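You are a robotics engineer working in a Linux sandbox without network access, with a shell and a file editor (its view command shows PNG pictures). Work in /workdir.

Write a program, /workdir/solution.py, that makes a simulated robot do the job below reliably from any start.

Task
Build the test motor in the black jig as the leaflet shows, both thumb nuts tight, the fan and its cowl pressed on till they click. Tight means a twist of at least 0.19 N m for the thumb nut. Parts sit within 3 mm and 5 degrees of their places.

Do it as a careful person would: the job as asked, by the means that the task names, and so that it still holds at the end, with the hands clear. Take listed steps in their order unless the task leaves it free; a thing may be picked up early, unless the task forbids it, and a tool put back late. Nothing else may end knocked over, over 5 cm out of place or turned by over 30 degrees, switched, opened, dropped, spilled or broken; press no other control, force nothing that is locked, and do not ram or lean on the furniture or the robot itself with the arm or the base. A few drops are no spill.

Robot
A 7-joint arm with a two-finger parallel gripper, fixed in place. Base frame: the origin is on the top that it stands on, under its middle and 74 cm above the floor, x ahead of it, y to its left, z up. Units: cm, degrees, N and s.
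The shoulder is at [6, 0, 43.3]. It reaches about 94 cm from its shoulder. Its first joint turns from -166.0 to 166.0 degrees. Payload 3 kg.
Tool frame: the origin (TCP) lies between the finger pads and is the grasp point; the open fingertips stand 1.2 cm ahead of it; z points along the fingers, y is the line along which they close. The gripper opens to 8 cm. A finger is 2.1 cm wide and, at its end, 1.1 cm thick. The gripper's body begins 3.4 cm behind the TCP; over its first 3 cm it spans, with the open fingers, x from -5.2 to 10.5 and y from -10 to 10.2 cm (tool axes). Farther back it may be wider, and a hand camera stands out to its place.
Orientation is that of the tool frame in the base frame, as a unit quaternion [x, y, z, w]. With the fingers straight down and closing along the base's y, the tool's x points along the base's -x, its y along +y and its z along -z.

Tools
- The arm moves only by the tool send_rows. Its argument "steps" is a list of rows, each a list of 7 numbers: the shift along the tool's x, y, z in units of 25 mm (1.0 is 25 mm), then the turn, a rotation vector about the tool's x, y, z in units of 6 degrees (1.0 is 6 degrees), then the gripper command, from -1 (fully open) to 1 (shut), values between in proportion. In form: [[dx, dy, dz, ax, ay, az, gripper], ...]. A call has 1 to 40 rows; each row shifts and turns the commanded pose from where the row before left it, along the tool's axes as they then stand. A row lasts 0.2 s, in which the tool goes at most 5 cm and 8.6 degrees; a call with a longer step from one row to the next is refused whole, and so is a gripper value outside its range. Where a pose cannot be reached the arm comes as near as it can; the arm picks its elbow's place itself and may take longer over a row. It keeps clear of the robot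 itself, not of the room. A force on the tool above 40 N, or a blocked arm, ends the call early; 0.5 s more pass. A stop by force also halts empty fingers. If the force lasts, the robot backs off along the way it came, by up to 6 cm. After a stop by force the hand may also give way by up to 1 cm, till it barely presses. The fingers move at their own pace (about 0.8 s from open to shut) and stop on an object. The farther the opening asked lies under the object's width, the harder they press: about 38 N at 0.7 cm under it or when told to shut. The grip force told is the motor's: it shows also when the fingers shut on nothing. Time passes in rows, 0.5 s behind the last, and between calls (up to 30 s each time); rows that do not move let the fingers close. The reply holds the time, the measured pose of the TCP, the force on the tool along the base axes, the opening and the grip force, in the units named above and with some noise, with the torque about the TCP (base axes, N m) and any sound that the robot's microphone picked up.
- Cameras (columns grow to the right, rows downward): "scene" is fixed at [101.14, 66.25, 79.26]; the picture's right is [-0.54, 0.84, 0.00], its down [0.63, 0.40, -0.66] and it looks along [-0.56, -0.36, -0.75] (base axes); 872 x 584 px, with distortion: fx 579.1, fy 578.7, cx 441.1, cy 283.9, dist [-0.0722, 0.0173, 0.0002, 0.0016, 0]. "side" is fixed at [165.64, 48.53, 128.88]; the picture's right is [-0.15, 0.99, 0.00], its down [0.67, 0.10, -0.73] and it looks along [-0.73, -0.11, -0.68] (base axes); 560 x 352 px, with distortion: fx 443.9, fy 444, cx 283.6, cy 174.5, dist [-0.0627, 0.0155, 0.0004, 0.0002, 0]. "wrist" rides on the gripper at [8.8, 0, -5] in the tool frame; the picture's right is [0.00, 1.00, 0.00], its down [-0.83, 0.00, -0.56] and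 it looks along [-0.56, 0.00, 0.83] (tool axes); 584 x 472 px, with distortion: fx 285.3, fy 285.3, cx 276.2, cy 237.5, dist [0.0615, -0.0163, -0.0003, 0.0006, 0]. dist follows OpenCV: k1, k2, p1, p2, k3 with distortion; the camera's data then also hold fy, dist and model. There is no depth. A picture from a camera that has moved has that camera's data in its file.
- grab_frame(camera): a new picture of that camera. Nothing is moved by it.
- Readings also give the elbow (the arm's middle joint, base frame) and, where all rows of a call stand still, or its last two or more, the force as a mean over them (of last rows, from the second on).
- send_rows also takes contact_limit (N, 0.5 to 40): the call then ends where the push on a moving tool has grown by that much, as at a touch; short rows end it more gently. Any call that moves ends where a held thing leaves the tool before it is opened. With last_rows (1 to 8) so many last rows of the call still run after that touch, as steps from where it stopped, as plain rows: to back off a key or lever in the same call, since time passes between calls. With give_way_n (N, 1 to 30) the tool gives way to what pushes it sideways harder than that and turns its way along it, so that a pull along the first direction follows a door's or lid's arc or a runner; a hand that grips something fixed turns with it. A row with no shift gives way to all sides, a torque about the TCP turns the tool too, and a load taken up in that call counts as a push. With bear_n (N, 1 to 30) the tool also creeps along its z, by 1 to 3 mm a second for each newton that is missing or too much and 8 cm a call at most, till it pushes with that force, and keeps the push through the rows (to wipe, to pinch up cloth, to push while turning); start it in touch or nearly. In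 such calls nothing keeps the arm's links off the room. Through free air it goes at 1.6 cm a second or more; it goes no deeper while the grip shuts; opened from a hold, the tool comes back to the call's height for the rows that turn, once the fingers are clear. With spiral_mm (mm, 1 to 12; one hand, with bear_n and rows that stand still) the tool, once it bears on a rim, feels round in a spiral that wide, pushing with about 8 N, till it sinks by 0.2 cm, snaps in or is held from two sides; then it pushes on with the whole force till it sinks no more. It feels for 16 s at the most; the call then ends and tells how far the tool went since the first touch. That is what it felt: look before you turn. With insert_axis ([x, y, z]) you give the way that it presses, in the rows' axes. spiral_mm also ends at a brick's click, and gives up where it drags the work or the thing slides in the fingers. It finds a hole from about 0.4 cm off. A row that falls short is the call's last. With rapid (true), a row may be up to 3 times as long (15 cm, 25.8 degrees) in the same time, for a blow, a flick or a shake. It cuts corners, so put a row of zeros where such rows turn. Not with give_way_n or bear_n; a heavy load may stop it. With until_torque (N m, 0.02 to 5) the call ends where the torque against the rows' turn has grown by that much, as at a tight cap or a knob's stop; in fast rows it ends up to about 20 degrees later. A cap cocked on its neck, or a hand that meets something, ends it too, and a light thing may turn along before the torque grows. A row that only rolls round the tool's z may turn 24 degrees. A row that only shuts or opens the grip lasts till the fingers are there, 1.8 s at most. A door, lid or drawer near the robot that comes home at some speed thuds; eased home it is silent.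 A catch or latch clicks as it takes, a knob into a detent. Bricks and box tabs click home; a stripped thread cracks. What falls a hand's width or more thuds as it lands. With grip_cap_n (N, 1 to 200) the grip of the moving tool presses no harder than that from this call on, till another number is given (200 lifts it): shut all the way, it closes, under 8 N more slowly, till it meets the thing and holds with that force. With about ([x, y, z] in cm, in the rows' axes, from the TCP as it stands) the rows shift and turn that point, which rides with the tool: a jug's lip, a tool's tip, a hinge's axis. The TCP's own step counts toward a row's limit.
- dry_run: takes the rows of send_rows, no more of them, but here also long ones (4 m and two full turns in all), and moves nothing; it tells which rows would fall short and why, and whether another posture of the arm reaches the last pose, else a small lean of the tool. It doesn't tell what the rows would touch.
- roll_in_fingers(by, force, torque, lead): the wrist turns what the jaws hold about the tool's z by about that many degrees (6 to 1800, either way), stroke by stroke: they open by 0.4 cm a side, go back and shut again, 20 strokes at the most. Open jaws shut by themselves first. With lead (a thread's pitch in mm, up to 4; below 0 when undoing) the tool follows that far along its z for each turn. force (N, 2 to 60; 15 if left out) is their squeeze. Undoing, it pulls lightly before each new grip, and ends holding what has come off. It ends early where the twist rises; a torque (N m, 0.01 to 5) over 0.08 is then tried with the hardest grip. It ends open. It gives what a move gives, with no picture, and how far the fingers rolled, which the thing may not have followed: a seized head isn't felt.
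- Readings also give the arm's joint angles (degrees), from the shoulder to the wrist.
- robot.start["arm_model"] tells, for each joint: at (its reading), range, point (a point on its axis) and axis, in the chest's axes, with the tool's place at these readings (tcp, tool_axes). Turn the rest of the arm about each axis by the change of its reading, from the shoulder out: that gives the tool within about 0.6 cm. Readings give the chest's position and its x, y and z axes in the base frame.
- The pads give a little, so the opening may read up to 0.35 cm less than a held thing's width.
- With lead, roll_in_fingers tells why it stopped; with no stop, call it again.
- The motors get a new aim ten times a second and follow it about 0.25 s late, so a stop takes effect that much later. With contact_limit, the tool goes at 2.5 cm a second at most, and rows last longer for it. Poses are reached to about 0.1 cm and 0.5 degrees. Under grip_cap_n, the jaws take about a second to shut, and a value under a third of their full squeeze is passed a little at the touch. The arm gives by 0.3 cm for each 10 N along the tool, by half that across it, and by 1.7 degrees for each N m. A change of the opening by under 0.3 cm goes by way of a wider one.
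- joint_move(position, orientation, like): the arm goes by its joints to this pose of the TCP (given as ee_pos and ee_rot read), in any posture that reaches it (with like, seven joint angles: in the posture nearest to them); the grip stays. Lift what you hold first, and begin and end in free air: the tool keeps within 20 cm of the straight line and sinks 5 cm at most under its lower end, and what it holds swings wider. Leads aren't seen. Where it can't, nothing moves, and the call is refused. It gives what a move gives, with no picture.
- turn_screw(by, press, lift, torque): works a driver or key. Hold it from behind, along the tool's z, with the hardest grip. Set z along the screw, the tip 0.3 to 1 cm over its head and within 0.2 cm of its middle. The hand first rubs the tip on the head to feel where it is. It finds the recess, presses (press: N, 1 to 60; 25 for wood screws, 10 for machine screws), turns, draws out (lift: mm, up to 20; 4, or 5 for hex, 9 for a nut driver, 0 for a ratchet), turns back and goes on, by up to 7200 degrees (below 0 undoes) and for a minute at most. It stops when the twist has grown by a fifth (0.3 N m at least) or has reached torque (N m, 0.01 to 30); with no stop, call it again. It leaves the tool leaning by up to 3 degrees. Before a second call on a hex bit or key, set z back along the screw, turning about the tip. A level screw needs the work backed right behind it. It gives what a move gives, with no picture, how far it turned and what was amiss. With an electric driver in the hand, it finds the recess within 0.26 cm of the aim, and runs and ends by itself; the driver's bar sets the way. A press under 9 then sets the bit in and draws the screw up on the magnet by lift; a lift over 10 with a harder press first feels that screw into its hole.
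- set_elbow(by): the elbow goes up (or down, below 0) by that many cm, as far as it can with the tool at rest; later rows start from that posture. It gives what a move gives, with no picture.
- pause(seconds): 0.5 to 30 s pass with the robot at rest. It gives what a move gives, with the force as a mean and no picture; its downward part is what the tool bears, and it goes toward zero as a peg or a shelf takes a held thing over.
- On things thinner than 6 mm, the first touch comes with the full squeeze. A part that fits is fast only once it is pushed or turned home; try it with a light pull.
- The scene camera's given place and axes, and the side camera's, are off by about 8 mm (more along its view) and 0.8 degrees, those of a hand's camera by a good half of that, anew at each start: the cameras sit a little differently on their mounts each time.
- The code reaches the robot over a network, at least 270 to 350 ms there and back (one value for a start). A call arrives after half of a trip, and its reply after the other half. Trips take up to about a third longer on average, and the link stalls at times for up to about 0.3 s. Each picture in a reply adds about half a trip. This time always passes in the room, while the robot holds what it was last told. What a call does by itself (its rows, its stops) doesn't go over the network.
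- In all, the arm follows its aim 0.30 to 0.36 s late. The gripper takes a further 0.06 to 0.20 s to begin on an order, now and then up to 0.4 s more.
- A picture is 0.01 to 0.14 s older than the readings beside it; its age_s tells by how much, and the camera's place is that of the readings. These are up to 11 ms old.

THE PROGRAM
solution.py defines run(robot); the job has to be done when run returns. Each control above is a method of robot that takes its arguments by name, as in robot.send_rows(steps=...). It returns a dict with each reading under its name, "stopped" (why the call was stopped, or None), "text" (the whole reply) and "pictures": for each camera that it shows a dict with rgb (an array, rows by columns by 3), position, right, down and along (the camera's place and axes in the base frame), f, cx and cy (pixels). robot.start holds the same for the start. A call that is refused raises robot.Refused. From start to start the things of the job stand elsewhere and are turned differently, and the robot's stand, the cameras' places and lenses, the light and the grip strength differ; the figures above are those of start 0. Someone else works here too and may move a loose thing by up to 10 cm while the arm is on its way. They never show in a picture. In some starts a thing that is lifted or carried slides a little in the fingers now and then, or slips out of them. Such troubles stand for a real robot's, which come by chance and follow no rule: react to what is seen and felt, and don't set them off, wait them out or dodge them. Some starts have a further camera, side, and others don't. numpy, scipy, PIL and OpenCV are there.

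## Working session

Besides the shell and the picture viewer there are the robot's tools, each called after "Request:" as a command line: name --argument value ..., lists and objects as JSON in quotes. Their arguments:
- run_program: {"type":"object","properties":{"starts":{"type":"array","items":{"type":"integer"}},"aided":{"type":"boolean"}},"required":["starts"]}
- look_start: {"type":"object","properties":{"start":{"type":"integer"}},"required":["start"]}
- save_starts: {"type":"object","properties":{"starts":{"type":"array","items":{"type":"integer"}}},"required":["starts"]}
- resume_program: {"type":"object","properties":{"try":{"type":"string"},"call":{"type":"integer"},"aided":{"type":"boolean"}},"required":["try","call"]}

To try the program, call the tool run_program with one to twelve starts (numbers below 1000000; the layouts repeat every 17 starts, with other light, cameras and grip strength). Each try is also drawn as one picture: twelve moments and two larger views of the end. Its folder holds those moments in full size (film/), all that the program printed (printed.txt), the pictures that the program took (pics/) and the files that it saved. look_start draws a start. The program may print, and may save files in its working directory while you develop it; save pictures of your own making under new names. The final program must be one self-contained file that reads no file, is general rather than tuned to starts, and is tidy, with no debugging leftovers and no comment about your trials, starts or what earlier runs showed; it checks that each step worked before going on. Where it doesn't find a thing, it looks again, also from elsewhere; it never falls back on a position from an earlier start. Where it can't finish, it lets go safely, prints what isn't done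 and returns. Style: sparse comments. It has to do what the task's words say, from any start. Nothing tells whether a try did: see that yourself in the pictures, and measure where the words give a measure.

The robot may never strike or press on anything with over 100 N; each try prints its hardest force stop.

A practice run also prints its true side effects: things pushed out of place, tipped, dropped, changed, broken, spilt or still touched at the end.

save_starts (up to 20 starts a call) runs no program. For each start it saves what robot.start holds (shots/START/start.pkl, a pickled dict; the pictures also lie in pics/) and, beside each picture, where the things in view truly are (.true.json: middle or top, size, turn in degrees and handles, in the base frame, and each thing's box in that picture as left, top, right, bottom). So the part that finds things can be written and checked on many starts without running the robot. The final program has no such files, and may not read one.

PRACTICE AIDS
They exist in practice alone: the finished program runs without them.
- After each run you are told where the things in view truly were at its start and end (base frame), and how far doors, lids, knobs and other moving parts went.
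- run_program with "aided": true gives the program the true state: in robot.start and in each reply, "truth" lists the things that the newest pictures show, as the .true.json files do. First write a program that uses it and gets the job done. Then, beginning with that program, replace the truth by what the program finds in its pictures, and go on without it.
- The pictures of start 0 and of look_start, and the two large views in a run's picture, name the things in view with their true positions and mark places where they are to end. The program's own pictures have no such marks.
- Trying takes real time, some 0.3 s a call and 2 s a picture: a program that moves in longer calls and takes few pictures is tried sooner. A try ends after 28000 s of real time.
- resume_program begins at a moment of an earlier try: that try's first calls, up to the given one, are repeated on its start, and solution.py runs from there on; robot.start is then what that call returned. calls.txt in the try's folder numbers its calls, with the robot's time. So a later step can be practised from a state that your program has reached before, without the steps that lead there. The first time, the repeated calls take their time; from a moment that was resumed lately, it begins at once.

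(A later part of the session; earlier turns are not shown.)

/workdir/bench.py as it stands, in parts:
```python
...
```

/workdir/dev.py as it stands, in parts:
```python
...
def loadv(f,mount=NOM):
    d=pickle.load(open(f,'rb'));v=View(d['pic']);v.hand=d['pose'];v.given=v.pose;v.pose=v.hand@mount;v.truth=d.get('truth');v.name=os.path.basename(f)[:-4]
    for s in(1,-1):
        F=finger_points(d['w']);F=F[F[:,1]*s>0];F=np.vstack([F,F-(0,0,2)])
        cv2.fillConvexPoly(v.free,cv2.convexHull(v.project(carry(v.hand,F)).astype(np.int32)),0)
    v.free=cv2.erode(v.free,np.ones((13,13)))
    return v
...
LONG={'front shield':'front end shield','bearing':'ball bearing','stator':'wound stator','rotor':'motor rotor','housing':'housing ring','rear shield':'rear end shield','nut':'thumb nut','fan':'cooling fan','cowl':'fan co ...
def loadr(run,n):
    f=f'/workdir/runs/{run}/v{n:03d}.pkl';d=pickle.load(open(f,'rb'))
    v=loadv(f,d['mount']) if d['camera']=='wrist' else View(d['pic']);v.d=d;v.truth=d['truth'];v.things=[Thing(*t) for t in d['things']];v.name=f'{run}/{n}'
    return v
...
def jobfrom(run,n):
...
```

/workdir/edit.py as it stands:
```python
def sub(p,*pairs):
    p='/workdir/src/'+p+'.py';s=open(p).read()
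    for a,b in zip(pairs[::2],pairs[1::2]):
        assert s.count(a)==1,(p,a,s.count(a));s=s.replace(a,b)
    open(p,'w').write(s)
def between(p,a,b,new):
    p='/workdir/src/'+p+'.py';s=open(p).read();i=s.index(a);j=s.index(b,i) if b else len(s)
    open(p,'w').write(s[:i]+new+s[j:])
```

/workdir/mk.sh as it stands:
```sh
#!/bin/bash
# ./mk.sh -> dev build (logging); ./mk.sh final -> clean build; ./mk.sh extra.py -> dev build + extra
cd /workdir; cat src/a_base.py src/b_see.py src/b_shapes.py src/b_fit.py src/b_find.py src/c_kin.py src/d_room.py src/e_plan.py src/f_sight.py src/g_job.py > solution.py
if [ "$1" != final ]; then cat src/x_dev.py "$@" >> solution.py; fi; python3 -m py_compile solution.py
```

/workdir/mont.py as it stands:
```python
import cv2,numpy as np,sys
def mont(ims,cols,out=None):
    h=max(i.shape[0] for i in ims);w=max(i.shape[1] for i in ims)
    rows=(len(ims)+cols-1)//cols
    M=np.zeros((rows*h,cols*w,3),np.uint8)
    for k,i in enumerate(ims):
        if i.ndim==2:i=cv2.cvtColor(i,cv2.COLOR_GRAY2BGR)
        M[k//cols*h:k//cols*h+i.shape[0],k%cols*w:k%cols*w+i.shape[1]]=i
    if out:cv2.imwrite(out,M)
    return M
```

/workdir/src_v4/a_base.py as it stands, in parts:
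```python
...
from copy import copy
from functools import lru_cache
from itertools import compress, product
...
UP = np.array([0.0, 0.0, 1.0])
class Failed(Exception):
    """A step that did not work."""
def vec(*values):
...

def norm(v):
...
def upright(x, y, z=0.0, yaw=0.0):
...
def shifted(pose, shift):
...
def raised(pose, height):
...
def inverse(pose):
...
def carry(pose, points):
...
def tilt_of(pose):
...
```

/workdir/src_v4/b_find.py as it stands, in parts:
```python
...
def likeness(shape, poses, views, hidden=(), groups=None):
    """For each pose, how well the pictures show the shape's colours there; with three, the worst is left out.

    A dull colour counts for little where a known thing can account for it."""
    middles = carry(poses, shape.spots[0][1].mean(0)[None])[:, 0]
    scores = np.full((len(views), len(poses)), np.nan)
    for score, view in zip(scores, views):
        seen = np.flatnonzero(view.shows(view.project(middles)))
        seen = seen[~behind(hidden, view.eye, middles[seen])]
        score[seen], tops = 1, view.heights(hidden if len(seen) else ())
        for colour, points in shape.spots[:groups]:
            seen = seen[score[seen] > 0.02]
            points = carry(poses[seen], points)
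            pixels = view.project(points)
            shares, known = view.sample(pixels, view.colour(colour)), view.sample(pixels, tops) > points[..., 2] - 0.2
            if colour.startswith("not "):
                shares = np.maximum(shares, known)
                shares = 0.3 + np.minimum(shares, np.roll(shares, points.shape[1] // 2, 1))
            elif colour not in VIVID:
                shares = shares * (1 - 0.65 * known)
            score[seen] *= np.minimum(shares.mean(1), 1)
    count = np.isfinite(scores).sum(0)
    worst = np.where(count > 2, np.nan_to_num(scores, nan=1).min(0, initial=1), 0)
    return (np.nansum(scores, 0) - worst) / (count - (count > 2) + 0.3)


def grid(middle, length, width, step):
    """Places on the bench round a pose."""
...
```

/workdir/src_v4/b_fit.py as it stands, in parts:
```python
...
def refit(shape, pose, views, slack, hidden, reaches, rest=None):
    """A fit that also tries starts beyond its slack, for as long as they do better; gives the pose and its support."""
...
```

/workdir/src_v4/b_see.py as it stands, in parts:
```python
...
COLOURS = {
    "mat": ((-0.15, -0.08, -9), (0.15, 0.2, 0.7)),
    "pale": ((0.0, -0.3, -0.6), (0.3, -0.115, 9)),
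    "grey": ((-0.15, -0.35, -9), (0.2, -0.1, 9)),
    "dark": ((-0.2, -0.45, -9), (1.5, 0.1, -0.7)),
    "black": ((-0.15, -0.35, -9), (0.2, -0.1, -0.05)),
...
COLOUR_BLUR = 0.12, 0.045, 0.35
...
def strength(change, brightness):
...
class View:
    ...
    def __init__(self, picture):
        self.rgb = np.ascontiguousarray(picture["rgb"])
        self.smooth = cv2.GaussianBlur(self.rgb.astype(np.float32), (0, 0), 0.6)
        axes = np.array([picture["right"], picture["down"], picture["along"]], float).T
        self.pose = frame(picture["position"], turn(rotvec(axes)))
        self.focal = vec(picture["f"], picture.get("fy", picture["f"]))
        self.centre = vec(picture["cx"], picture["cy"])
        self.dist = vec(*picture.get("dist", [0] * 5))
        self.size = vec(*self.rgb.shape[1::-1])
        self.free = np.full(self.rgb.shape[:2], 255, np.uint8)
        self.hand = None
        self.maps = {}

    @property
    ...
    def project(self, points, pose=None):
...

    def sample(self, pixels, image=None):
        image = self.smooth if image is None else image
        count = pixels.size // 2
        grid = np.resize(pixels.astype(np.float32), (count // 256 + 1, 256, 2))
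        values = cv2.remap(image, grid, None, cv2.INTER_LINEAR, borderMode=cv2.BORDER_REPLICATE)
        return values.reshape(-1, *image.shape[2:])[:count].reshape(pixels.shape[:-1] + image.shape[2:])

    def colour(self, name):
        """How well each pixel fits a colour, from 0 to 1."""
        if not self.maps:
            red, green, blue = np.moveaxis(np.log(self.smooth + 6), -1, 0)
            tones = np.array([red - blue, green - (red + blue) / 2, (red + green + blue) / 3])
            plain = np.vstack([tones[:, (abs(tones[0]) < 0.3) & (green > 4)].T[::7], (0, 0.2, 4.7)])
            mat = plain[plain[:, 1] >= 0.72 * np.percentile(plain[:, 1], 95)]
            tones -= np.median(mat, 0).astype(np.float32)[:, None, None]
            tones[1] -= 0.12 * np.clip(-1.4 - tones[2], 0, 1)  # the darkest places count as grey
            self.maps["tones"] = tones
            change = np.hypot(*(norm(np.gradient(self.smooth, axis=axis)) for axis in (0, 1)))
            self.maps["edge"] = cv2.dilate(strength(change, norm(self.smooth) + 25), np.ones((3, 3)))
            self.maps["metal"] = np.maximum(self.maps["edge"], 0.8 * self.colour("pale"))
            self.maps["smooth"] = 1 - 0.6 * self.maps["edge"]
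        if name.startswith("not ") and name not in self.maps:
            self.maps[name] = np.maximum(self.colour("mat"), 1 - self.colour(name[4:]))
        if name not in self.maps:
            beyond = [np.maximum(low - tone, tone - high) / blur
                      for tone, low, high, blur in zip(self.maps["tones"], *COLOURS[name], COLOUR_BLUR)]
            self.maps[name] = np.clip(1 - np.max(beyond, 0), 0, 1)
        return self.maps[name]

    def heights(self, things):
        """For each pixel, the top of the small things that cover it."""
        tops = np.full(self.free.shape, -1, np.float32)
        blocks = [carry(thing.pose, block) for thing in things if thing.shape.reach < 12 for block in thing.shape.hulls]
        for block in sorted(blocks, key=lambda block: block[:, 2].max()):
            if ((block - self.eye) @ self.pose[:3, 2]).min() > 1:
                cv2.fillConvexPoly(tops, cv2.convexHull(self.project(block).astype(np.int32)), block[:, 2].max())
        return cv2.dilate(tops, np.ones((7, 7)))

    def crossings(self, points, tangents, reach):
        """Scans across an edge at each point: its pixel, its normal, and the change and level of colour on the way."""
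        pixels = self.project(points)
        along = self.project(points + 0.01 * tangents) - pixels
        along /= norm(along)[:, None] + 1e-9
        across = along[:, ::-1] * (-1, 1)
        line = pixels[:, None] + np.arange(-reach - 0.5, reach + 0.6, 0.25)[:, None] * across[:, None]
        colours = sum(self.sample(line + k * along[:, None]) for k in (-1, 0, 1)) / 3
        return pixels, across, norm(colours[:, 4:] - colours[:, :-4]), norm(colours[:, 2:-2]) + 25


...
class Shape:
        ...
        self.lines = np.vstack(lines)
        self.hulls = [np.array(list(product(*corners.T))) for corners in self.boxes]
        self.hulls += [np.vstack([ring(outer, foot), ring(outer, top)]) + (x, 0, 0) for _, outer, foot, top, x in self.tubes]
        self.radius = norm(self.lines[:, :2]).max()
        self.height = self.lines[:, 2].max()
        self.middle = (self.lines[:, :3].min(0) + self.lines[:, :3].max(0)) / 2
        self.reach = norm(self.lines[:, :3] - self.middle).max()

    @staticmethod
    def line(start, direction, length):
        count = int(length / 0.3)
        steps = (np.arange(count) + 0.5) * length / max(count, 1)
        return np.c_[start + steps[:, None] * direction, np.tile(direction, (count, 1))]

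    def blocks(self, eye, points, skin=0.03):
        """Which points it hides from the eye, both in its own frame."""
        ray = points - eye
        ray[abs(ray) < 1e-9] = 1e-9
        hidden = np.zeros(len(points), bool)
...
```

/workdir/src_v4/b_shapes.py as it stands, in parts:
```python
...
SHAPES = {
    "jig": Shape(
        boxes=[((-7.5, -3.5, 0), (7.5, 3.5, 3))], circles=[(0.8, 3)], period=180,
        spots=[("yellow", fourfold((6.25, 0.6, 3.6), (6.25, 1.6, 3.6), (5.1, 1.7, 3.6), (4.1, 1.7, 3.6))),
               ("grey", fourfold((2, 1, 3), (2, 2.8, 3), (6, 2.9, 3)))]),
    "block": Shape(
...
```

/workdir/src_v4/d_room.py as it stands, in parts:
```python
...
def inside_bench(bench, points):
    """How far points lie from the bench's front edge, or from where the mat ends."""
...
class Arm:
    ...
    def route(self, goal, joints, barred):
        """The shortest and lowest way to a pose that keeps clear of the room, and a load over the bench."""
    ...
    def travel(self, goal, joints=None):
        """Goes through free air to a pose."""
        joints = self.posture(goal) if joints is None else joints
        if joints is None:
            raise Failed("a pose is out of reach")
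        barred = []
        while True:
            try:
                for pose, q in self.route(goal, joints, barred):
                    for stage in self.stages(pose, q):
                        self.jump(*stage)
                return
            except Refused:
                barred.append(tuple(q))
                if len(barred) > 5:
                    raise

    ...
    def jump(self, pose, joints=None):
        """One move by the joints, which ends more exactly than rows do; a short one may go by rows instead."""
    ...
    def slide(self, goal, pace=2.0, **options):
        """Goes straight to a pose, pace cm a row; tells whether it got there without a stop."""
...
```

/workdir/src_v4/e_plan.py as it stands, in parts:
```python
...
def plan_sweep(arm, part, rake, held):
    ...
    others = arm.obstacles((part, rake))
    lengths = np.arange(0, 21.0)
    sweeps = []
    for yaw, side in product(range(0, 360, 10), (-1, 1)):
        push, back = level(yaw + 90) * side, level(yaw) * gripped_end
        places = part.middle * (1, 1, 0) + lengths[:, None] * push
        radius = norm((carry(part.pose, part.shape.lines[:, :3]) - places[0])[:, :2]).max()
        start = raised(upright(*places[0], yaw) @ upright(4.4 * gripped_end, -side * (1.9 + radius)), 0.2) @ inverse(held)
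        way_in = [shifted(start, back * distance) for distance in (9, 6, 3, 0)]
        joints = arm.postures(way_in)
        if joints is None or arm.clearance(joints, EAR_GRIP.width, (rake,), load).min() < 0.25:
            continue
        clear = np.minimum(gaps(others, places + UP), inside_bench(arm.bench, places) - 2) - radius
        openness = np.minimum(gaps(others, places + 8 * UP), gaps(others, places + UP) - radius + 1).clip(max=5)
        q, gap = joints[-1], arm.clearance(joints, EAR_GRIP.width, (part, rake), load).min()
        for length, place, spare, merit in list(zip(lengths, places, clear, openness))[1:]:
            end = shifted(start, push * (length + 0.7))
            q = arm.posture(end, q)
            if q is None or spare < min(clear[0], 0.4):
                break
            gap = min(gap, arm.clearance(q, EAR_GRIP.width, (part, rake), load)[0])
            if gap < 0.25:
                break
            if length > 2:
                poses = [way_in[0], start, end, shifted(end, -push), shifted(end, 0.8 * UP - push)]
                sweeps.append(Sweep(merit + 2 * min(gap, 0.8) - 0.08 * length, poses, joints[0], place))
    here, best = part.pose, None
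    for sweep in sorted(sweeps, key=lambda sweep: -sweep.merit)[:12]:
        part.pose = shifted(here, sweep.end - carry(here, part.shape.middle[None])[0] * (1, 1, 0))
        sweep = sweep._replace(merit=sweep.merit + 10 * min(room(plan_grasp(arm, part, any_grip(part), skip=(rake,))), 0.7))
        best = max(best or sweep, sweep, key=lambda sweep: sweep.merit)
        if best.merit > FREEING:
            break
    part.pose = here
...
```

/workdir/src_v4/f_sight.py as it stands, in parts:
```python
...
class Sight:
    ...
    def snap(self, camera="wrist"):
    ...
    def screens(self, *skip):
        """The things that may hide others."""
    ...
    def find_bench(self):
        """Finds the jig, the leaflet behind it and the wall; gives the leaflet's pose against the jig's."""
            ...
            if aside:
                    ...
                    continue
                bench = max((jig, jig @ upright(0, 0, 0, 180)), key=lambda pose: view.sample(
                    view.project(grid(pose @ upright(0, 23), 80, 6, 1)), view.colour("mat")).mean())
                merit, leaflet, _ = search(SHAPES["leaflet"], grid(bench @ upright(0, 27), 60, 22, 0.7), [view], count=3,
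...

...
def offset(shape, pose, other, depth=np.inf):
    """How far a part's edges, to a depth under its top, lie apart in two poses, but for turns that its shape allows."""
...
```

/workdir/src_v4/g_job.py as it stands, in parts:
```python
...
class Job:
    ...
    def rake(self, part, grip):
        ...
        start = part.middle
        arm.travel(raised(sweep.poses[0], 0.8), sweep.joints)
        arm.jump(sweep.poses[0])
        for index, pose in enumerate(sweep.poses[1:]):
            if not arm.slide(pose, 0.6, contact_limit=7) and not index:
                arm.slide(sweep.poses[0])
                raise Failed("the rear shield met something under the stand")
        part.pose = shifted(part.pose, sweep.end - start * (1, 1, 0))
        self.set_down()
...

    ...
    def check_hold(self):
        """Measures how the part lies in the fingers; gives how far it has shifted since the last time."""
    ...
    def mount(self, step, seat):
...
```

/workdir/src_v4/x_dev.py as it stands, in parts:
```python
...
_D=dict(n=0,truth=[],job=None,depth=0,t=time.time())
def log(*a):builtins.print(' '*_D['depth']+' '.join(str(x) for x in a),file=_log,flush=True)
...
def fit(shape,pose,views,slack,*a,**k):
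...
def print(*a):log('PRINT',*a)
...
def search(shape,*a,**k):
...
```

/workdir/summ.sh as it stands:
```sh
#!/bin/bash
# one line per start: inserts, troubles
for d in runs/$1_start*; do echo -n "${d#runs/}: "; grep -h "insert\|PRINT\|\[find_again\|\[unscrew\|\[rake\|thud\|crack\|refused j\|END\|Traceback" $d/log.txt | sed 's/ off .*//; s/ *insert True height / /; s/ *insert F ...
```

```bash
cd /workdir; cat > p9.py <<'E'
from edit import *
between('b_see','    def colour(self, name):','    def heights(self','''    @cached_property
    def maps(self):
        """For each colour, how well each pixel fits it, from 0 to 255."""
        red, green, blue = np.moveaxis(np.log(self.smooth + 6), -1, 0)
        tones = np.array([red - blue, green - (red + blue) / 2, (red + green + blue) / 3])
        plain = np.vstack([tones[:, (abs(tones[0]) < 0.3) & (green > 4)].T[::7], (0, 0.2, 4.7)])
        mat = plain[plain[:, 1] >= 0.72 * np.percentile(plain[:, 1], 95)]
        tones -= np.median(mat, 0).astype(np.float32)[:, None, None]
        tones[1] -= 0.12 * np.clip(-1.4 - tones[2], 0, 1)  # the darkest places count as grey
        maps = {}
        for name, limits in COLOURS.items():
            beyond = [np.maximum(low - tone, tone - high) / blur for tone, low, high, blur in zip(tones, *limits, COLOUR_BLUR)]
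            maps[name] = np.clip(1 - np.max(beyond, 0), 0, 1)
        change = np.hypot(*(norm(np.gradient(self.smooth, axis=axis)) for axis in (0, 1)))
        edge = cv2.dilate(strength(change, norm(self.smooth) + 25), np.ones((3, 3)))
        maps.update(edge=edge, metal=np.maximum(edge, 0.8 * maps["pale"]), smooth=1 - 0.6 * edge)
        return {name: (255 * shares).astype(np.uint8) for name, shares in maps.items()}

    def colour(self, name, pixels):
        """How well pixels fit a colour, from 0 to 1."""
        if name.startswith("not "):
            return np.maximum(self.colour("mat", pixels), 1 - self.colour(name[4:], pixels))
        return self.sample(pixels, self.maps[name]) / np.float32(255)

''')
sub('b_see','''        self.maps = {}
''','','''        self.rgb = np.ascontiguousarray(picture["rgb"])
        self.smooth = cv2.GaussianBlur(self.rgb.astype(np.float32), (0, 0), 0.6)''','''        self.smooth = cv2.GaussianBlur(np.array(picture["rgb"], np.float32, order="C"), (0, 0), 0.6)''',
'self.size = vec(*self.rgb.shape[1::-1])','self.size = vec(*self.smooth.shape[1::-1])','np.full(self.rgb.shape[:2], 255','np.full(self.smooth.shape[:2], 255',
'''    def sample(self, pixels, image=None):
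        image = self.smooth if image is None else image
''','''    @staticmethod
    def sample(pixels, image):
''','self.sample(line + k * along[:, None])','self.sample(line + k * along[:, None], self.smooth)')
sub('a_base','from functools import lru_cache','from functools import cached_property, lru_cache')
sub('b_find','view.sample(pixels, view.colour(colour))','view.colour(colour, pixels)')
sub('f_sight','''key=lambda pose: view.sample(
                    view.project(grid(pose @ upright(0, 23), 80, 6, 1)), view.colour("mat")).mean())''','''
                            key=lambda pose: view.colour("mat", view.project(grid(pose @ upright(0, 23), 80, 6, 1))).mean())''')
sub('f_sight','upright(0, 0, 0, 180)), \n','upright(0, 0, 0, 180)),\n')
sub('e_plan','''        way_in = [shifted(start, back * distance) for distance in (9, 6, 3, 0)]''','''        way_in = [shifted(start, back * distance + UP * height) for distance, height in ((9, 2), (9, 0), (6, 0), (3, 0), (0, 0))]''',
'poses = [way_in[0], start, end,','poses = [*way_in[:2], start, end,')
sub('g_job','''        arm.travel(raised(sweep.poses[0], 0.8), sweep.joints)
        arm.jump(sweep.poses[0])
        for index, pose in enumerate(sweep.poses[1:]):
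            if not arm.slide(pose, 0.6, contact_limit=7) and not index:
                arm.slide(sweep.poses[0])
                raise Failed("the rear shield met something under the stand")
''','''        above, outside, beside, *stroke = sweep.poses
        arm.travel(above, sweep.joints)
        if self.check_hold() > 0.5:
            raise Failed("the rear shield slid in the fingers")
        arm.jump(outside)
        if not arm.slide(beside, 0.6, contact_limit=7):
            arm.slide(outside)
            arm.slide(above)
            raise Failed("the rear shield met something on its way in")
        for pose in stroke:
            arm.slide(pose, 0.6, contact_limit=7)
''')
sub('d_room','''        barred = []
''','''        lowest, barred = carry(self.pose, self.load)[:, 2].min(initial=1), []
        if lowest < 0.6:
            self.slide(raised(self.pose, 0.8 - lowest), 0.5, contact_limit=5)
''')
E
python3 p9.py; sed -i "s/v=View(d\['pic'\]);v.hand=d\['pose'\]/v=View(d['pic']);v.rgb=d['pic']['rgb'];v.hand=d['pose']/; s/v.d=d;v.truth/v.d=d;v.rgb=d['pic']['rgb'];v.truth/" dev.py; sed -i '$d' t48.py; ./mk.sh; python3 t48.py | tail -4
cat > t49.py <<'E'
from dev import *
import re,sys
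out=[]
for d in sorted(glob.glob('runs/02[2678]_*'))[int(sys.argv[1])::2]:
    for l in open(d+'/log.txt'):
        m=re.search(r'in_hand v(\d+) sup ([\d.]+) change\(tool\) \[(.*?)\] \[(.*?)\].*true-est \[(.*?)\].*tilt (\d+) yaw',l)
        if not m:continue
        n=int(m[1]);ch=vec(*m[3].split());ro=vec(*m[4].split());err=vec(*m[5].split())
        if norm(ch)<.3 and norm(ro)<4 and norm(err)<.35:continue
        job,v=jobfrom(d[5:],n);part=job.part;part.kind=v.d['held'][0];part.shape=SHAPES[part.kind];held=v.d['held'][1];spin=6*bool(part.shape.period)
        a=(part.shape,v.hand@held,[v],(0.5,0.03,0.6,0.3,6,spin),job.sight.screens(part))
        T=[t for t in v.truth if t['name']==LONG[part.kind]];t=min(T,key=lambda t:norm(vec(*t['centre'])-v.hand[:3,3]))
        E=lambda P:f"e{norm(carry(P,UP[None]*part.shape.height/2)[0]-t['centre']):.2f}/t{tilt_of(P)-t['tilt']:+.0f}"
        r0=fit(*a,(3,2,2),rest=held);r1=fit(*a,(24,10,4,3,2),rest=held);r2=refit(*a,(24,10,4,3,2),held)
        print(d[6:8]+'_'+d[14:],n,part.kind,f'l{180-tilt_of(v.hand):.0f} before {E(v.hand@held)} | near {r0[1]:.2f} {E(r0[0])} | wide {r1[1]:.2f} {E(r1[0])} | hop {r2[1]:.2f} {E(r2[0])}',flush=True)
E
(python3 t49.py 0 > o1.txt 2>&1 & python3 t49.py 1 > o2.txt 2>&1; wait); cat o1.txt o2.txt | sort -k3 | cut -c1-150; cat runs/02[2678]_*/log.txt | grep -c in_hand
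```

```text
cowl 0.29 384 2.3
block 0.33 384 3.1
fan 0.52 384 1.6
rotor 0.3 384 1.7
27_6 74 bearing l0 before e0.20/t-0 | near 0.25 e0.24/t+3 | wide 0.33 e0.14/t-5 | hop 0.38 e1.08/t+5
26_34 66 bearing l0 before e0.35/t-2 | near 0.33 e0.88/t+0 | wide 0.58 e0.30/t+0 | hop 0.58 e0.30/t+0
22_27 46 bearing l15 before e0.10/t+0 | near 0.53 e0.23/t+0 | wide 0.51 e0.29/t+4 | hop 0.51 e0.29/t+4
28_61 52 bearing l15 before e0.14/t+0 | near 0.47 e0.19/t+3 | wide 0.59 e0.36/t+4 | hop 0.59 e0.36/t+4
27_6 75 bearing l20 before e0.20/t+34 | near 0.24 e0.06/t+34 | wide 0.30 e0.20/t+40 | hop 0.30 e0.20/t+40
28_51 32 bearing l42 before e0.06/t+0 | near 0.44 e0.34/t+7 | wide 0.46 e0.33/t+7 | hop 0.59 e0.51/t+18
26_34 62 bearing l42 before e0.10/t+0 | near 0.51 e0.16/t+2 | wide 0.49 e0.52/t+12 | hop 0.62 e0.57/t+18
26_38 39 bearing l52 before e0.06/t+0 | near 0.41 e0.23/t+4 | wide 0.60 e0.15/t+10 | hop 0.60 e0.15/t+10
28_64 28 bearing l52 before e0.07/t+0 | near 0.76 e0.20/t+2 | wide 0.73 e0.23/t+9 | hop 0.73 e0.23/t+9
27_6 94 bearing l52 before e0.09/t-0 | near 0.81 e0.20/t-1 | wide 0.76 e0.20/t-5 | hop 0.91 e0.96/t-4
26_38 34 bearing l52 before e0.12/t+11 | near 0.51 e0.18/t+11 | wide 0.49 e0.08/t+1 | hop 0.56 e0.06/t+2
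26_38 32 bearing l52 before e0.13/t+0 | near 0.52 e0.09/t+1 | wide 0.53 e0.09/t+1 | hop 0.53 e0.09/t+1
28_51 33 bearing l58 before e0.53/t-14 | near 0.53 e0.71/t-13 | wide 0.52 e0.68/t-14 | hop 0.52 e0.68/t-14
26_34 63 bearing l60 before e0.40/t-17 | near 0.47 e0.38/t-14 | wide 0.46 e0.39/t-14 | hop 0.56 e0.44/t-14
22_19 20 front shield l0 before e0.70/t-1 | near 0.26 e0.71/t+0 | wide 0.61 e0.15/t-0 | hop 0.61 e0.15/t-0
26_39 65 front shield l1 before e0.23/t-3 | near 0.33 e0.17/t-3 | wide 0.70 e0.24/t-0 | hop 0.70 e0.24/t-0
27_1 70 housing l15 before e0.48/t-12 | near 0.21 e0.39/t-11 | wide 0.51 e0.07/t-1 | hop 0.51 e0.07/t-1
27_10 233 nut l0 before e0.02/t-11 | near 0.11 e0.10/t-11 | wide 0.32 e0.37/t-11 | hop 0.40 e1.32/t-11
27_10 225 nut l0 before e0.23/t-14 | near 0.20 e0.16/t-14 | wide 0.23 e0.33/t-14 | hop 0.46 e1.92/t-14
28_67 73 nut l0 before e0.32/t+0 | near 0.18 e0.35/t+4 | wide 0.71 e0.16/t+0 | hop 0.71 e0.16/t+0
27_10 234 nut l0 before e1.32/t-11 | near 0.42 e1.32/t-11 | wide 0.30 e1.35/t-11 | hop 0.49 e1.32/t-11
27_1 271 nut l15 before e0.21/t+0 | near 0.36 e0.14/t-2 | wide 0.41 e0.21/t-0 | hop 0.53 e0.39/t-3
28_54 80 nut l15 before e0.54/t+0 | near 0.36 e0.53/t+0 | wide 0.75 e0.13/t+0 | hop 0.75 e0.13/t+0
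27_1 272 nut l20 before e0.05/t-7 | near 0.41 e0.13/t-6 | wide 0.34 e0.56/t-11 | hop 0.47 e0.55/t-13
26_45 102 nut l3 before e0.18/t+0 | near 0.12 e0.26/t+0 | wide 0.45 e0.48/t+2 | hop 0.66 e0.14/t+1
22_24 100 nut l30 before e0.06/t+0 | near 0.66 e0.16/t+1 | wide 0.69 e0.16/t+1 | hop 0.79 e0.11/t-8
22_20 85 nut l30 before e0.07/t-1 | near 0.33 e0.20/t-1 | wide 0.38 e0.21/t+6 | hop 0.38 e0.21/t+6
28_54 73 nut l32 before e0.03/t-1 | near 0.31 e0.15/t-1 | wide 0.36 e0.24/t+8 | hop 0.36 e0.24/t+8
27_10 226 nut l32 before e1.45/t-11 | near 0.26 e1.44/t-12 | wide 0.26 e1.44/t-11 | hop 0.26 e1.44/t-11
26_42 99 nut l38 before e0.10/t-4 | near 0.50 e0.02/t+0 | wide 0.53 e0.02/t+0 | hop 0.53 e0.02/t+0
22_24 101 nut l39 before e0.24/t-9 | near 0.54 e0.23/t-6 | wide 0.83 e0.06/t-6 | hop 0.88 e0.08/t-5
26_39 182 nut l42 before e0.07/t-1 | near 0.35 e0.27/t-1 | wide 0.34 e0.84/t+8 | hop 0.64 e0.98/t+14
22_24 88 nut l42 before e0.10/t+0 | near 0.41 e0.13/t+1 | wide 0.37 e0.56/t+11 | hop 0.48 e0.68/t+16
28_56 29 nut l42 before e0.19/t+0 | near 0.37 e0.40/t+1 | wide 0.39 e1.06/t+12 | hop 0.54 e0.71/t+18
26_39 183 nut l52 before e1.09/t-4 | near 0.56 e1.08/t-4 | wide 0.51 e0.50/t-2 | hop 0.59 e0.45/t-5
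28_56 30 nut l56 before e0.77/t-10 | near 0.55 e0.89/t-10 | wide 0.69 e0.47/t-10 | hop 0.69 e0.47/t-10
22_24 89 nut l58 before e0.40/t-12 | near 0.49 e0.47/t-12 | wide 0.44 e0.47/t-12 | hop 0.56 e1.19/t-12
26_34 21 rear shield l15 before e0.06/t+0 | near 0.28 e0.15/t+1 | wide 0.66 e0.36/t+2 | hop 0.66 e0.36/t+2
26_34 22 rear shield l17 before e0.17/t-3 | near 0.43 e0.12/t-2 | wide 0.76 e0.29/t+1 | hop 0.76 e0.29/t+1
22_24 26 rear shield l42 before e0.07/t-1 | near 0.71 e0.07/t-1 | wide 0.69 e0.12/t+3 | hop 0.69 e0.12/t+3
22_24 27 rear shield l45 before e0.23/t-3 | near 0.51 e0.14/t-2 | wide 0.74 e0.13/t+1 | hop 0.74 e0.13/t+1
26_46 27 rear shield l51 before e0.41/t+0 | near 0.49 e0.17/t+1 | wide 0.77 e0.17/t+0 | hop 0.77 e0.17/t+0
28_56 41 rear shield l51 before e0.81/t-9 | near 0.20 e0.78/t-7 | wide 0.49 e0.19/t-1 | hop 0.49 e0.19/t-1
22_19 46 rotor l1 before e0.13/t-3 | near 0.71 e0.15/t-1 | wide 0.74 e0.15/t-1 | hop 0.74 e0.15/t-1
22_20 59 rotor l1 before e0.22/t-1 | near 0.40 e0.19/t+1 | wide 0.47 e0.93/t+1 | hop 0.54 e0.95/t+3
22_20 60 rotor l1 before e0.29/t+5 | near 0.42 e0.26/t+5 | wide 0.66 e0.18/t-1 | hop 0.66 e0.18/t-1
27_6 26 rotor l15 before e0.15/t-0 | near 0.24 e0.25/t+0 | wide 0.34 e0.10/t-2 | hop 0.66 e0.99/t+18
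22_30 50 rotor l2 before e0.11/t-2 | near 0.40 e0.08/t-1 | wide 0.58 e0.06/t+0 | hop 0.75 e0.06/t+1
28_58 78 rotor l42 before e0.14/t+0 | near 0.48 e0.14/t+1 | wide 0.45 e0.03/t-3 | hop 0.45 e0.03/t-3
27_3 28 rotor l52 before e0.09/t-0 | near 0.38 e0.08/t+1 | wide 0.45 e0.21/t-2 | hop 0.45 e0.21/t-2
26_46 62 stator l30 before e0.48/t-2 | near 0.02 e0.57/t-2 | wide 0.45 e0.32/t+0 | hop 0.63 e0.58/t-2
26_46 59 stator l30 before e0.57/t+6 | near 0.49 e0.58/t+6 | wide 0.49 e0.56/t+6 | hop 0.49 e0.56/t+6
26_46 65 stator l30 before e0.57/t+6 | near 0.55 e0.56/t+6 | wide 0.57 e0.56/t+6 | hop 0.57 e0.56/t+6
26_46 66 stator l30 before e0.57/t+6 | near 0.57 e0.56/t+6 | wide 0.57 e0.56/t+6 | hop 0.57 e0.56/t+6
26_46 63 stator l30 before e0.57/t+6 | near 0.58 e0.56/t+6 | wide 0.58 e0.56/t+6 | hop 0.58 e0.56/t+6
26_46 64 stator l30 before e0.57/t+6 | near 0.58 e0.56/t+6 | wide 0.59 e0.56/t+6 | hop 0.59 e0.56/t+6
26_46 60 stator l30 before e0.58/t+6 | near 0.50 e0.56/t+6 | wide 0.50 e0.56/t+6 | hop 0.57 e0.58/t-2
26_46 61 stator l30 before e0.58/t+6 | near 0.52 e0.56/t+6 | wide 0.52 e0.56/t+6 | hop 0.59 e0.53/t-2
26_46 58 stator l30 before e0.59/t+16 | near 0.30 e0.52/t+13 | wide 0.30 e0.39/t+7 | hop 0.53 e0.27/t-0
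492
```

```bash
cd /workdir; cat > t49.py <<'E'
from dev import *
import re,sys
out=[]
def unray(seen,held,mount):
    ray,shift=mount[:3,3]/norm(mount[:3,3]),(seen@inverse(held))[:3,3]
    return shifted(seen,-ray*(ray@shift)) if norm(np.cross(ray,shift))<.15 else seen
for d in sorted(glob.glob('runs/02[268]_*'))[int(sys.argv[1])::2]:
    taken=None;fresh=True
    for l in open(d+'/log.txt'):
        if '[pick]' in l:fresh=True
        m=re.search(r'in_hand v(\d+) sup ([\d.]+) change\(tool\) \[(.*?)\] \[(.*?)\].*true-est \[(.*?)\].*tilt (\d+) yaw',l)
        if not m:continue
        n=int(m[1]);job,v=jobfrom(d[5:],n);part=job.part;part.kind=v.d['held'][0];part.shape=SHAPES[part.kind]
        if fresh:taken=v.d['held'][1]
        fresh=False;held=taken;spin=6*bool(part.shape.period)
        T=[t for t in v.truth if t['name']==LONG[part.kind]];t=min(T,key=lambda t:norm(vec(*t['centre'])-v.hand[:3,3]))
        def E(P):
            P=v.hand@unray(inverse(v.hand)@P,held,v.d['mount']);return norm(carry(P,UP[None]*part.shape.height/2)[0]-t['centre']),tilt_of(P)-t['tilt']
        sc=job.sight.screens(part);P=v.hand@held
        R=[fit(part.shape,P,[v],(.3,.03,.3,0,0,spin),sc,(8,4,3,2),rest=held)[:2],fit(part.shape,P,[v],(.5,.03,.6,.3,6,spin),sc,(24,10,4,3,2),rest=held)[:2],refit(part.shape,P,[v],(.5,.03,.6,.3,6,spin),sc,(24,10,4,3,2),held)]
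        out.append((d[6:8]+'_'+d[14:],n,part.kind,180-tilt_of(v.hand),E(P),[(r[1],*E(r[0]),offset(part.shape,r[0],R[0][0])) for r in R]))
pickle.dump(out,open(f'ih{sys.argv[1]}.pkl','wb'))
E
(timeout 570 python3 t49.py 0 > o1.txt 2>&1 & timeout 570 python3 t49.py 1 > o2.txt 2>&1; wait); cat o1.txt o2.txt; cat > t50.py <<'E'
import pickle,numpy as np
D=sum((pickle.load(open(f'ih{i}.pkl','rb')) for i in(0,1)),[]);print(len(D))
bad=lambda r:r[1]>.35 or abs(r[2])>4
for m in(-1,0,.05,.1,.15,.2,.25,.3,.4,9):
    ch=[R[2] if R[2][0]>R[0][0]+m else R[0] for *_,R in D];print(m,sum(map(bad,ch)),np.mean([c[1] for c in ch]).round(3),np.mean([abs(c[2]) for c in ch]).round(2))
for run,n,k,l,b,R in sorted(D,key=lambda d:d[2]):
    if bad(R[0]) or bad(R[2]):print(run,n,k,f'l{l:.0f} before {b[0]:.2f}/{b[1]:+.0f}',*[f'| {r[0]:.2f} {r[1]:.2f}/{r[2]:+.0f}'+'*'*int(bad(r)) for r in R])
E
python3 t50.py
```

```text
Traceback (most recent call last):
  File "/workdir/t50.py", line 2, in <module>
    D=sum((pickle.load(open(f'ih{i}.pkl','rb')) for i in(0,1)),[]);print(len(D))
  File "/workdir/t50.py", line 2, in <genexpr>
    D=sum((pickle.load(open(f'ih{i}.pkl','rb')) for i in(0,1)),[]);print(len(D))
                       ~~~~^^^^^^^^^^^^^^^^^^^
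FileNotFoundError: [Errno 2] No such file or directory: 'ih0.pkl'
```

```bash
cd /workdir; pgrep -af t49; export OMP_NUM_THREADS=1 OPENBLAS_NUM_THREADS=1; sed -i "s/^pickle.dump(out/    pickle.dump(out/" t49.py; tail -3 t49.py | cut -c1-120; (python3 t49.py 0 > o1.txt 2>&1 & python3 t49.py 1 > o2.txt 2>&1; wait); cat o1.txt o2.txt; python3 t50.py
```

```text
        R=[fit(part.shape,P,[v],(.3,.03,.3,0,0,spin),sc,(8,4,3,2),rest=held)[:2],fit(part.shape,P,[v],(.5,.03,.6,.3,6,sp
        out.append((d[6:8]+'_'+d[14:],n,part.kind,180-tilt_of(v.hand),E(P),[(r[1],*E(r[0]),offset(part.shape,r[0],R[0][0
    pickle.dump(out,open(f'ih{sys.argv[1]}.pkl','wb'))
442
-1 24 0.143 1.29
0 24 0.141 1.18
0.05 23 0.14 0.96
0.1 15 0.137 0.61
0.15 11 0.136 0.46
0.2 10 0.134 0.39
0.25 9 0.133 0.31
0.3 8 0.131 0.27
0.4 19 0.141 0.57
9 21 0.141 0.6
26_34 62 bearing l42 before 0.10/+0 | 0.40 0.15/+0 | 0.49 0.52/+12* | 0.62 0.57/+18*
26_45 58 bearing l50 before 0.11/+1 | 0.49 0.12/+1 | 0.49 0.13/-0 | 0.54 0.29/+14*
28_51 32 bearing l42 before 0.06/+0 | 0.35 0.05/+0 | 0.46 0.12/+7* | 0.59 0.51/+18*
28_51 33 bearing l58 before 0.08/-0 | 0.47 0.04/-0 | 0.48 0.03/+1 | 0.56 0.11/-8*
28_64 28 bearing l52 before 0.07/+0 | 0.67 0.06/+0 | 0.73 0.13/+9* | 0.73 0.13/+9*
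26_38 39 bearing l52 before 0.06/+0 | 0.51 0.05/+0 | 0.60 0.15/+10* | 0.60 0.15/+10*
28_61 51 bearing l15 before 0.18/+0 | 0.49 0.20/+0 | 0.42 0.26/+4 | 0.49 0.29/+5*
28_61 52 bearing l15 before 0.15/+0 | 0.49 0.13/+0 | 0.59 0.20/+4* | 0.59 0.20/+4*
22_19 20 front shield l0 before 0.70/-1 | 0.25 0.60/-1* | 0.61 0.15/-0 | 0.61 0.15/-0
22_19 21 front shield l0 before 0.70/-1 | 0.25 0.59/-1* | 0.62 0.16/+0 | 0.62 0.16/+0
22_19 22 front shield l1 before 0.74/+1 | 0.22 0.85/+1* | 0.56 0.23/+1 | 0.56 0.23/+1
22_24 88 nut l42 before 0.10/+0 | 0.37 0.10/+0 | 0.37 0.33/+11* | 0.48 0.45/+16*
22_24 89 nut l58 before 0.35/+4 | 0.44 0.37/+4* | 0.44 0.37/+4* | 0.50 0.30/-6*
22_24 100 nut l30 before 0.06/+0 | 0.65 0.14/+0 | 0.69 0.16/+1 | 0.79 0.21/-8*
22_24 101 nut l39 before 0.19/+0 | 0.48 0.09/+0 | 0.86 0.08/-4* | 0.86 0.08/-4*
26_39 182 nut l42 before 0.07/-1 | 0.36 0.07/-1 | 0.34 0.25/+8* | 0.64 0.98/+14*
26_39 183 nut l52 before 0.11/+1 | 0.47 0.15/+1 | 0.51 0.13/-1 | 0.59 0.28/-5*
28_51 107 nut l1 before 0.21/+1 | 0.22 0.35/+1* | 0.70 0.16/+1 | 0.70 0.16/+1
28_56 29 nut l42 before 0.19/+0 | 0.35 0.20/+0 | 0.39 0.44/+12* | 0.54 0.71/+18*
28_56 30 nut l56 before 0.08/-0 | 0.57 0.07/-0 | 0.53 0.07/-1 | 0.67 0.46/-10*
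28_64 73 nut l1 before 0.17/+1 | 0.45 0.35/+1* | 0.52 0.51/+3* | 0.69 0.25/+1
22_20 85 nut l30 before 0.07/-1 | 0.32 0.07/-1 | 0.38 0.18/+6* | 0.38 0.18/+6*
26_42 98 nut l42 before 0.17/+0 | 0.50 0.09/+0 | 0.50 0.48/+14* | 0.50 0.48/+14*
28_54 73 nut l32 before 0.03/+1 | 0.29 0.04/+1 | 0.36 0.20/+8* | 0.36 0.20/+8*
28_54 80 nut l15 before 0.54/+0 | 0.37 0.53/+0* | 0.75 0.13/+0 | 0.75 0.13/+0
28_54 81 nut l15 before 0.51/+0 | 0.30 0.43/+0* | 0.89 0.08/+0 | 0.89 0.08/+0
28_67 73 nut l0 before 0.32/+0 | 0.31 0.37/+0* | 0.71 0.16/+0 | 0.71 0.16/+0
26_34 21 rear shield l15 before 0.06/+0 | 0.47 0.35/+0* | 0.66 0.36/+2* | 0.66 0.36/+2*
28_56 41 rear shield l51 before 0.78/-8 | 0.19 0.76/-8* | 0.49 0.20/-1 | 0.49 0.20/-1
26_46 27 rear shield l51 before 0.36/+1 | 0.75 0.36/+1* | 0.75 0.21/+1 | 0.75 0.21/+1
26_39 81 stator l0 before 0.15/+0 | 0.45 0.18/+0 | 0.46 0.18/+0 | 0.52 0.62/+6*
26_46 58 stator l30 before 0.59/+16 | 0.16 0.54/+16* | 0.30 0.39/+7* | 0.53 0.27/-0
26_46 59 stator l30 before 0.59/+16 | 0.17 0.53/+16* | 0.32 0.32/+12* | 0.51 0.27/-0
26_46 60 stator l30 before 0.59/+16 | 0.16 0.53/+16* | 0.33 0.42/+5* | 0.60 0.58/-2*
26_46 61 stator l30 before 0.59/+16 | 0.16 0.53/+16* | 0.33 0.42/+5* | 0.49 0.26/-0
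26_46 62 stator l30 before 0.59/+16 | 0.18 0.53/+16* | 0.35 0.42/+5* | 0.51 0.28/-0
26_46 63 stator l30 before 0.59/+16 | 0.17 0.53/+16* | 0.35 0.42/+5* | 0.48 0.29/-1
26_46 64 stator l30 before 0.59/+16 | 0.18 0.53/+16* | 0.36 0.43/+5* | 0.51 0.23/-0
26_46 65 stator l30 before 0.59/+16 | 0.18 0.53/+16* | 0.38 0.43/+5* | 0.54 0.53/-1*
26_46 66 stator l30 before 0.59/+16 | 0.16 0.53/+16* | 0.39 0.43/+5* | 0.53 0.53/-2*
```

```bash
cd /workdir; cat > t50.py <<'E'
import pickle,numpy as np
D=sum((pickle.load(open(f'ih{i}.pkl','rb')) for i in(0,1)),[])
bad=lambda r:r[1]>.35 or abs(r[2])>4
for a,b in((1.2,.015),(1.3,.015),(1.5,.01),(1.85,0),(1.5,0)):
    ch=[R[2] if R[2][0]>R[0][0]*min(a+b*l,2) else R[0] for _,_,_,l,_,R in D];print(a,b,sum(map(bad,ch)),np.mean([c[1] for c in ch]).round(3),np.mean([abs(c[2]) for c in ch]).round(2),min(c[0] for c in ch).round(2))
for k in sorted({d[2] for d in D}):
    S=[d for d in D if d[2]==k and d[3]<8 and d[4][0]<.3];print(k,len(S),'before',np.mean([d[4][0] for d in S]).round(3),*[f'| sup {np.mean([d[5][i][0] for d in S]):.2f} e {np.mean([d[5][i][1] for d in S]):.3f} t {np.mean([abs(d[5][i][2]) for d in S]):.2f}' for i in(0,2)])
E
python3 t50.py; python3 - <<'E'
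from edit import *
between('f_sight','''        view, spin = self.snap(), 6 * bool(part.shape.period)
        pose, support = refit(part.shape, view.hand @ held''','        seen = inverse(view.hand)','''        view, spin, screens = self.snap(), 6 * bool(part.shape.period), self.screens(part)
        stayed = fit(part.shape, view.hand @ held, [view], (0.3, 0.03, 0.3, 0, 0, spin), screens, (8, 4, 3, 2), rest=held)[:2]
        slid = refit(part.shape, view.hand @ held, [view], (0.5, 0.03, 0.6, 0.3, 6, spin), screens, (24, 10, 4, 3, 2), held)
        doubt = min(1.3 + 0.015 * (180 - tilt_of(held)), 2)  # a part that is held aslant shows its tilt poorly
        pose, support = slid if slid[1] > doubt * stayed[1] else stayed
''')
E
./mk.sh; ./summ.sh 028; grep -h "PRINT\|!!" runs/028_start{51,54,58,61,64,67}/log.txt | cut -c1-200
```

```text
1.2 0.015 7 0.13 0.33 0.28
1.3 0.015 6 0.13 0.28 0.28
1.5 0.01 6 0.13 0.26 0.28
1.85 0 7 0.131 0.26 0.28
1.5 0 11 0.135 0.43 0.28
bearing 20 before 0.098 | sup 0.54 e 0.093 t 0.00 | sup 0.58 e 0.097 t 1.71
cowl 17 before 0.111 | sup 0.61 e 0.104 t 0.00 | sup 0.70 e 0.102 t 0.56
fan 31 before 0.125 | sup 0.59 e 0.123 t 0.06 | sup 0.63 e 0.130 t 1.16
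front shield 26 before 0.109 | sup 0.55 e 0.116 t 0.29 | sup 0.62 e 0.132 t 0.59
housing 19 before 0.096 | sup 0.67 e 0.111 t 0.00 | sup 0.74 e 0.096 t 0.46
nut 79 before 0.122 | sup 0.60 e 0.122 t 0.47 | sup 0.70 e 0.120 t 0.91
rear shield 35 before 0.113 | sup 0.45 e 0.121 t 0.21 | sup 0.52 e 0.121 t 0.58
rotor 28 before 0.146 | sup 0.65 e 0.125 t 0.32 | sup 0.74 e 0.125 t 0.98
stator 18 before 0.142 | sup 0.44 e 0.176 t 0.00 | sup 0.48 e 0.205 t 0.72
028_start51:  [rake] #37 bearing; ?86 bearing; ?113 bearing; -0.05; the part slipped out of the fingers.;?158 bearing; ?172 bearing; 0.28; -0.02; 0.12; ?289 bearing; -0.06; 0.06; 0.02; 0.61; 0.52; 0.04; 0.15;END 503 calls;

028_start54:  -0.16; 0.32; -0.10; -0.12; 0.05; the part slipped out of the fingers.;?199 housing; 0.09; -0.08; 0.61; 0.53; F1.00; 0.13; ?403 cowl; -0.03;END 424 calls;

028_start56:  ?83 nut; [rake] #88 fan; the rear shield met something under the stand.;thud; the part slipped out of the fingers.;?127 rear shield; the rear shield was not found.;?163 rear shield; the rear shield was not found.;?193 rear shield; the rear shield was not found.;?227 rear shield; the rear shield was not found.;?257 rear shield;PRINT Not done: front shield, bearing, stator, rotor, bearing, housing, rear shield, nut, nut, fan, cowl (the rear shield was not found).;END 288 calls;

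028_start58: R; ?51 nut; ?68 nut; [rake] #74 nut; ?126 nut; 0.06; 0.30; ?198 rotor; 0.20; ?251 rotor; 0.06; -0.11; -0.09; -0.05; 0.59; F1.11; 0.59; 0.04; -0.10;END 570 calls;

028_start59: 
028_start61:  -0.01; 0.33; ?100 stator; -0.17; -0.12; -0.15; -0.00; 0.03; 0.61; 0.65; 0.01; 0.04;END 379 calls;

028_start64:  -0.10; 0.31; -0.08; -0.04; 0.18; 0.06; 0.17; 0.63; 0.65; -0.09; 0.07;END 368 calls;

028_start67:  -0.01; 0.26; -0.21; F3.34; -0.09; ?156 bearing; 0.12; -0.03; -0.06; 0.43; 0.48; F1.28; -0.01; 0.09;END 384 calls;

  !! pick Slipped the part slipped out of the fingers
 !! fetch Slipped the part slipped out of the fingers
PRINT Trying again: the part slipped out of the fingers.
  !! pick Slipped the part slipped out of the fingers
 !! fetch Slipped the part slipped out of the fingers
PRINT Trying again: the part slipped out of the fingers.
   !! refused joint_move it found no way there; nothing moved [-102.   80.   80.  156.  -58.   93.   66.] [-118.   87.   77.  167.  -66.  101.   66.] [21.14276954889192, 2.3688504241793567, 19.2192987
```

```bash
cd /workdir; cat t26.py
```

```text
from t40 import *
if __name__=='__main__':
  for s in map(int,sys.argv[1:]):
    j=setup(s,0);t0=time.time();out=[]
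    def pick(part,grips=None):
        r=plan_grasp(j.arm,part,grips or any_grip(part));out.append(f'pick {part.kind} {r.grip[5:]} {r.gap:.1f}')
        j.take(part,r);j.arm.pose=r.above;j.arm.joints=r.joints[-1];j.arm.width=r.grip.width;return True
    def set_down(g=None):
        r=j.plan_set_down(g or GRIPS[j.part.kind][0]);n=len(j.arm.route(raised(r.pose,2),j.arm.posture(raised(r.pose,2)),[]));j.part.pose=r.pose@j.held;j.arm.load=NO_LOAD;out.append(f'down {j.part.pose[:2,3].round()} {r.gap:.1f} legs {n}');j.part=None
    def rake(part,grip):
        j.fetch('rear shield',grip);w=plan_sweep(j.arm,part,j.part,j.held);out.append(f'RAKE {part.kind} {grip.lean} {w.merit:.1f} {w.poses[1][:2,3].round()}->{w.end[:2].round()} legs {len(j.arm.route(raised(w.poses[0],.8),w.joints,[]))}')
        j.arm.pose=w.poses[-1];j.arm.joints=j.arm.posture(j.arm.pose,w.joints)
        part.pose=upright(*w.end);set_down()
    j.pick,j.set_down,j.rake=pick,set_down,rake
    try:
        for step,p in zip(STEPS,j.parts):
            if step.kind in('front shield','rear shield'):j.prepare();out.append('/')
            j.fetch(step.kind,GRIPS[step.kind][0]._replace(lean=step.lean));out.pop();p=j.part;p.pose=j.base@upright(step.x,0,step.z);p.loose=False;j.motor.append(p);j.part=None;j.arm.load=NO_LOAD
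    except Failed as e:out.append(f'FAILED {e}')
    print(s,' | '.join(out),'%.0fs'%(time.time()-t0),flush=True)
```

```bash
cd /workdir; export OMP_NUM_THREADS=1 OPENBLAS_NUM_THREADS=1; python3 - <<'E'
s=open('t26.py').read()
s=s.replace("{w.poses[1][:2,3].round()}->{w.end[:2].round()} legs {len(j.arm.route(raised(w.poses[0],.8),w.joints,[]))}","inside {[inside_bench(j.base,(P@j.held)[None,:3,3])[0].round().item() for P in w.poses[1:4]]} legs {len(j.arm.route(w.poses[0],w.joints,[]))}")
s=s.replace("print(s,' | '.join(out)","print(s,len(out),' | '.join(o for o in out if o[0].isupper())")
open('t26.py','w').write(s)
E
(timeout 560 python3 t26.py 0 5 8 12 > o1.txt 2>&1 &  timeout 560 python3 t26.py 7 11 14 > o2.txt 2>&1; wait); cut -c1-250 o1.txt o2.txt
```

```text
0 13 RAKE bearing -52 12.1 inside [1.0, 10.0, 13.0] legs 1 66s
5 17 RAKE fan -52 11.5 inside [-6.0, 1.0, 11.0] legs 2 148s
8 15 RAKE nut -52 12.1 inside [-0.0, 7.0, 14.0] legs 2 48s
12 11 RAKE fan -52 12.7 inside [11.0, 16.0, 22.0] legs 1 29s
7 8  38s
11 13 RAKE fan -52 12.4 inside [11.0, 17.0, 6.0] legs 1 75s
14 9 RAKE fan -52 13.0 inside [13.0, 19.0, 23.0] legs 1 34s
```

```bash
cd /workdir; export OMP_NUM_THREADS=1 OPENBLAS_NUM_THREADS=1; cp src/e_plan.py /tmp/e_plan.bak; python3 - <<'E'
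from edit import *
sub('e_plan','''        q, gap = joints[-1], arm''','''        overhang = max(1 - inside_bench(arm.bench, (way_in[0] @ held)[None, :3, 3])[0], 0)
        q, gap = joints[-1], arm''','2 * min(gap, 0.8) - 0.08 * length,','2 * min(gap, 0.8) - 0.08 * length - 0.2 * overhang,')
E
(timeout 560 python3 t26.py 5 > o1.txt 2>&1 &  timeout 560 python3 t26.py 8 0 7 > o2.txt 2>&1; wait); cut -c1-250 o1.txt o2.txt
```

```text
5 17 RAKE fan -52 10.2 inside [-6.0, 1.0, 11.0] legs 2 167s
8 15 RAKE nut -52 11.9 inside [1.0, 7.0, 17.0] legs 2 46s
0 13 RAKE bearing -52 12.1 inside [1.0, 10.0, 13.0] legs 1 63s
7 8  40s
```

```bash
cd /workdir; cp /tmp/e_plan.bak src/e_plan.py; cat > force.py <<'E'
if os.getcwd().endswith('start69'):
    _tight=Job.tighten
    def _once(self,*a):
        r=_tight(self,*a)
        if not _D.get('forced'):_D['forced']=1;log('FORCED, was',r);return False
        return r
    Job.tighten=_once
E
./mk.sh force.py
nohup sh -c 'for i in $(seq 1 240); do echo $(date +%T) $(free -m | awk "/Mem/{print \$3,\$7}") $(ps -eo rss --sort=-rss | sed -n 2,4p); sleep 15; done' > mem.txt 2>&1 &
```

```text
(no output)
```

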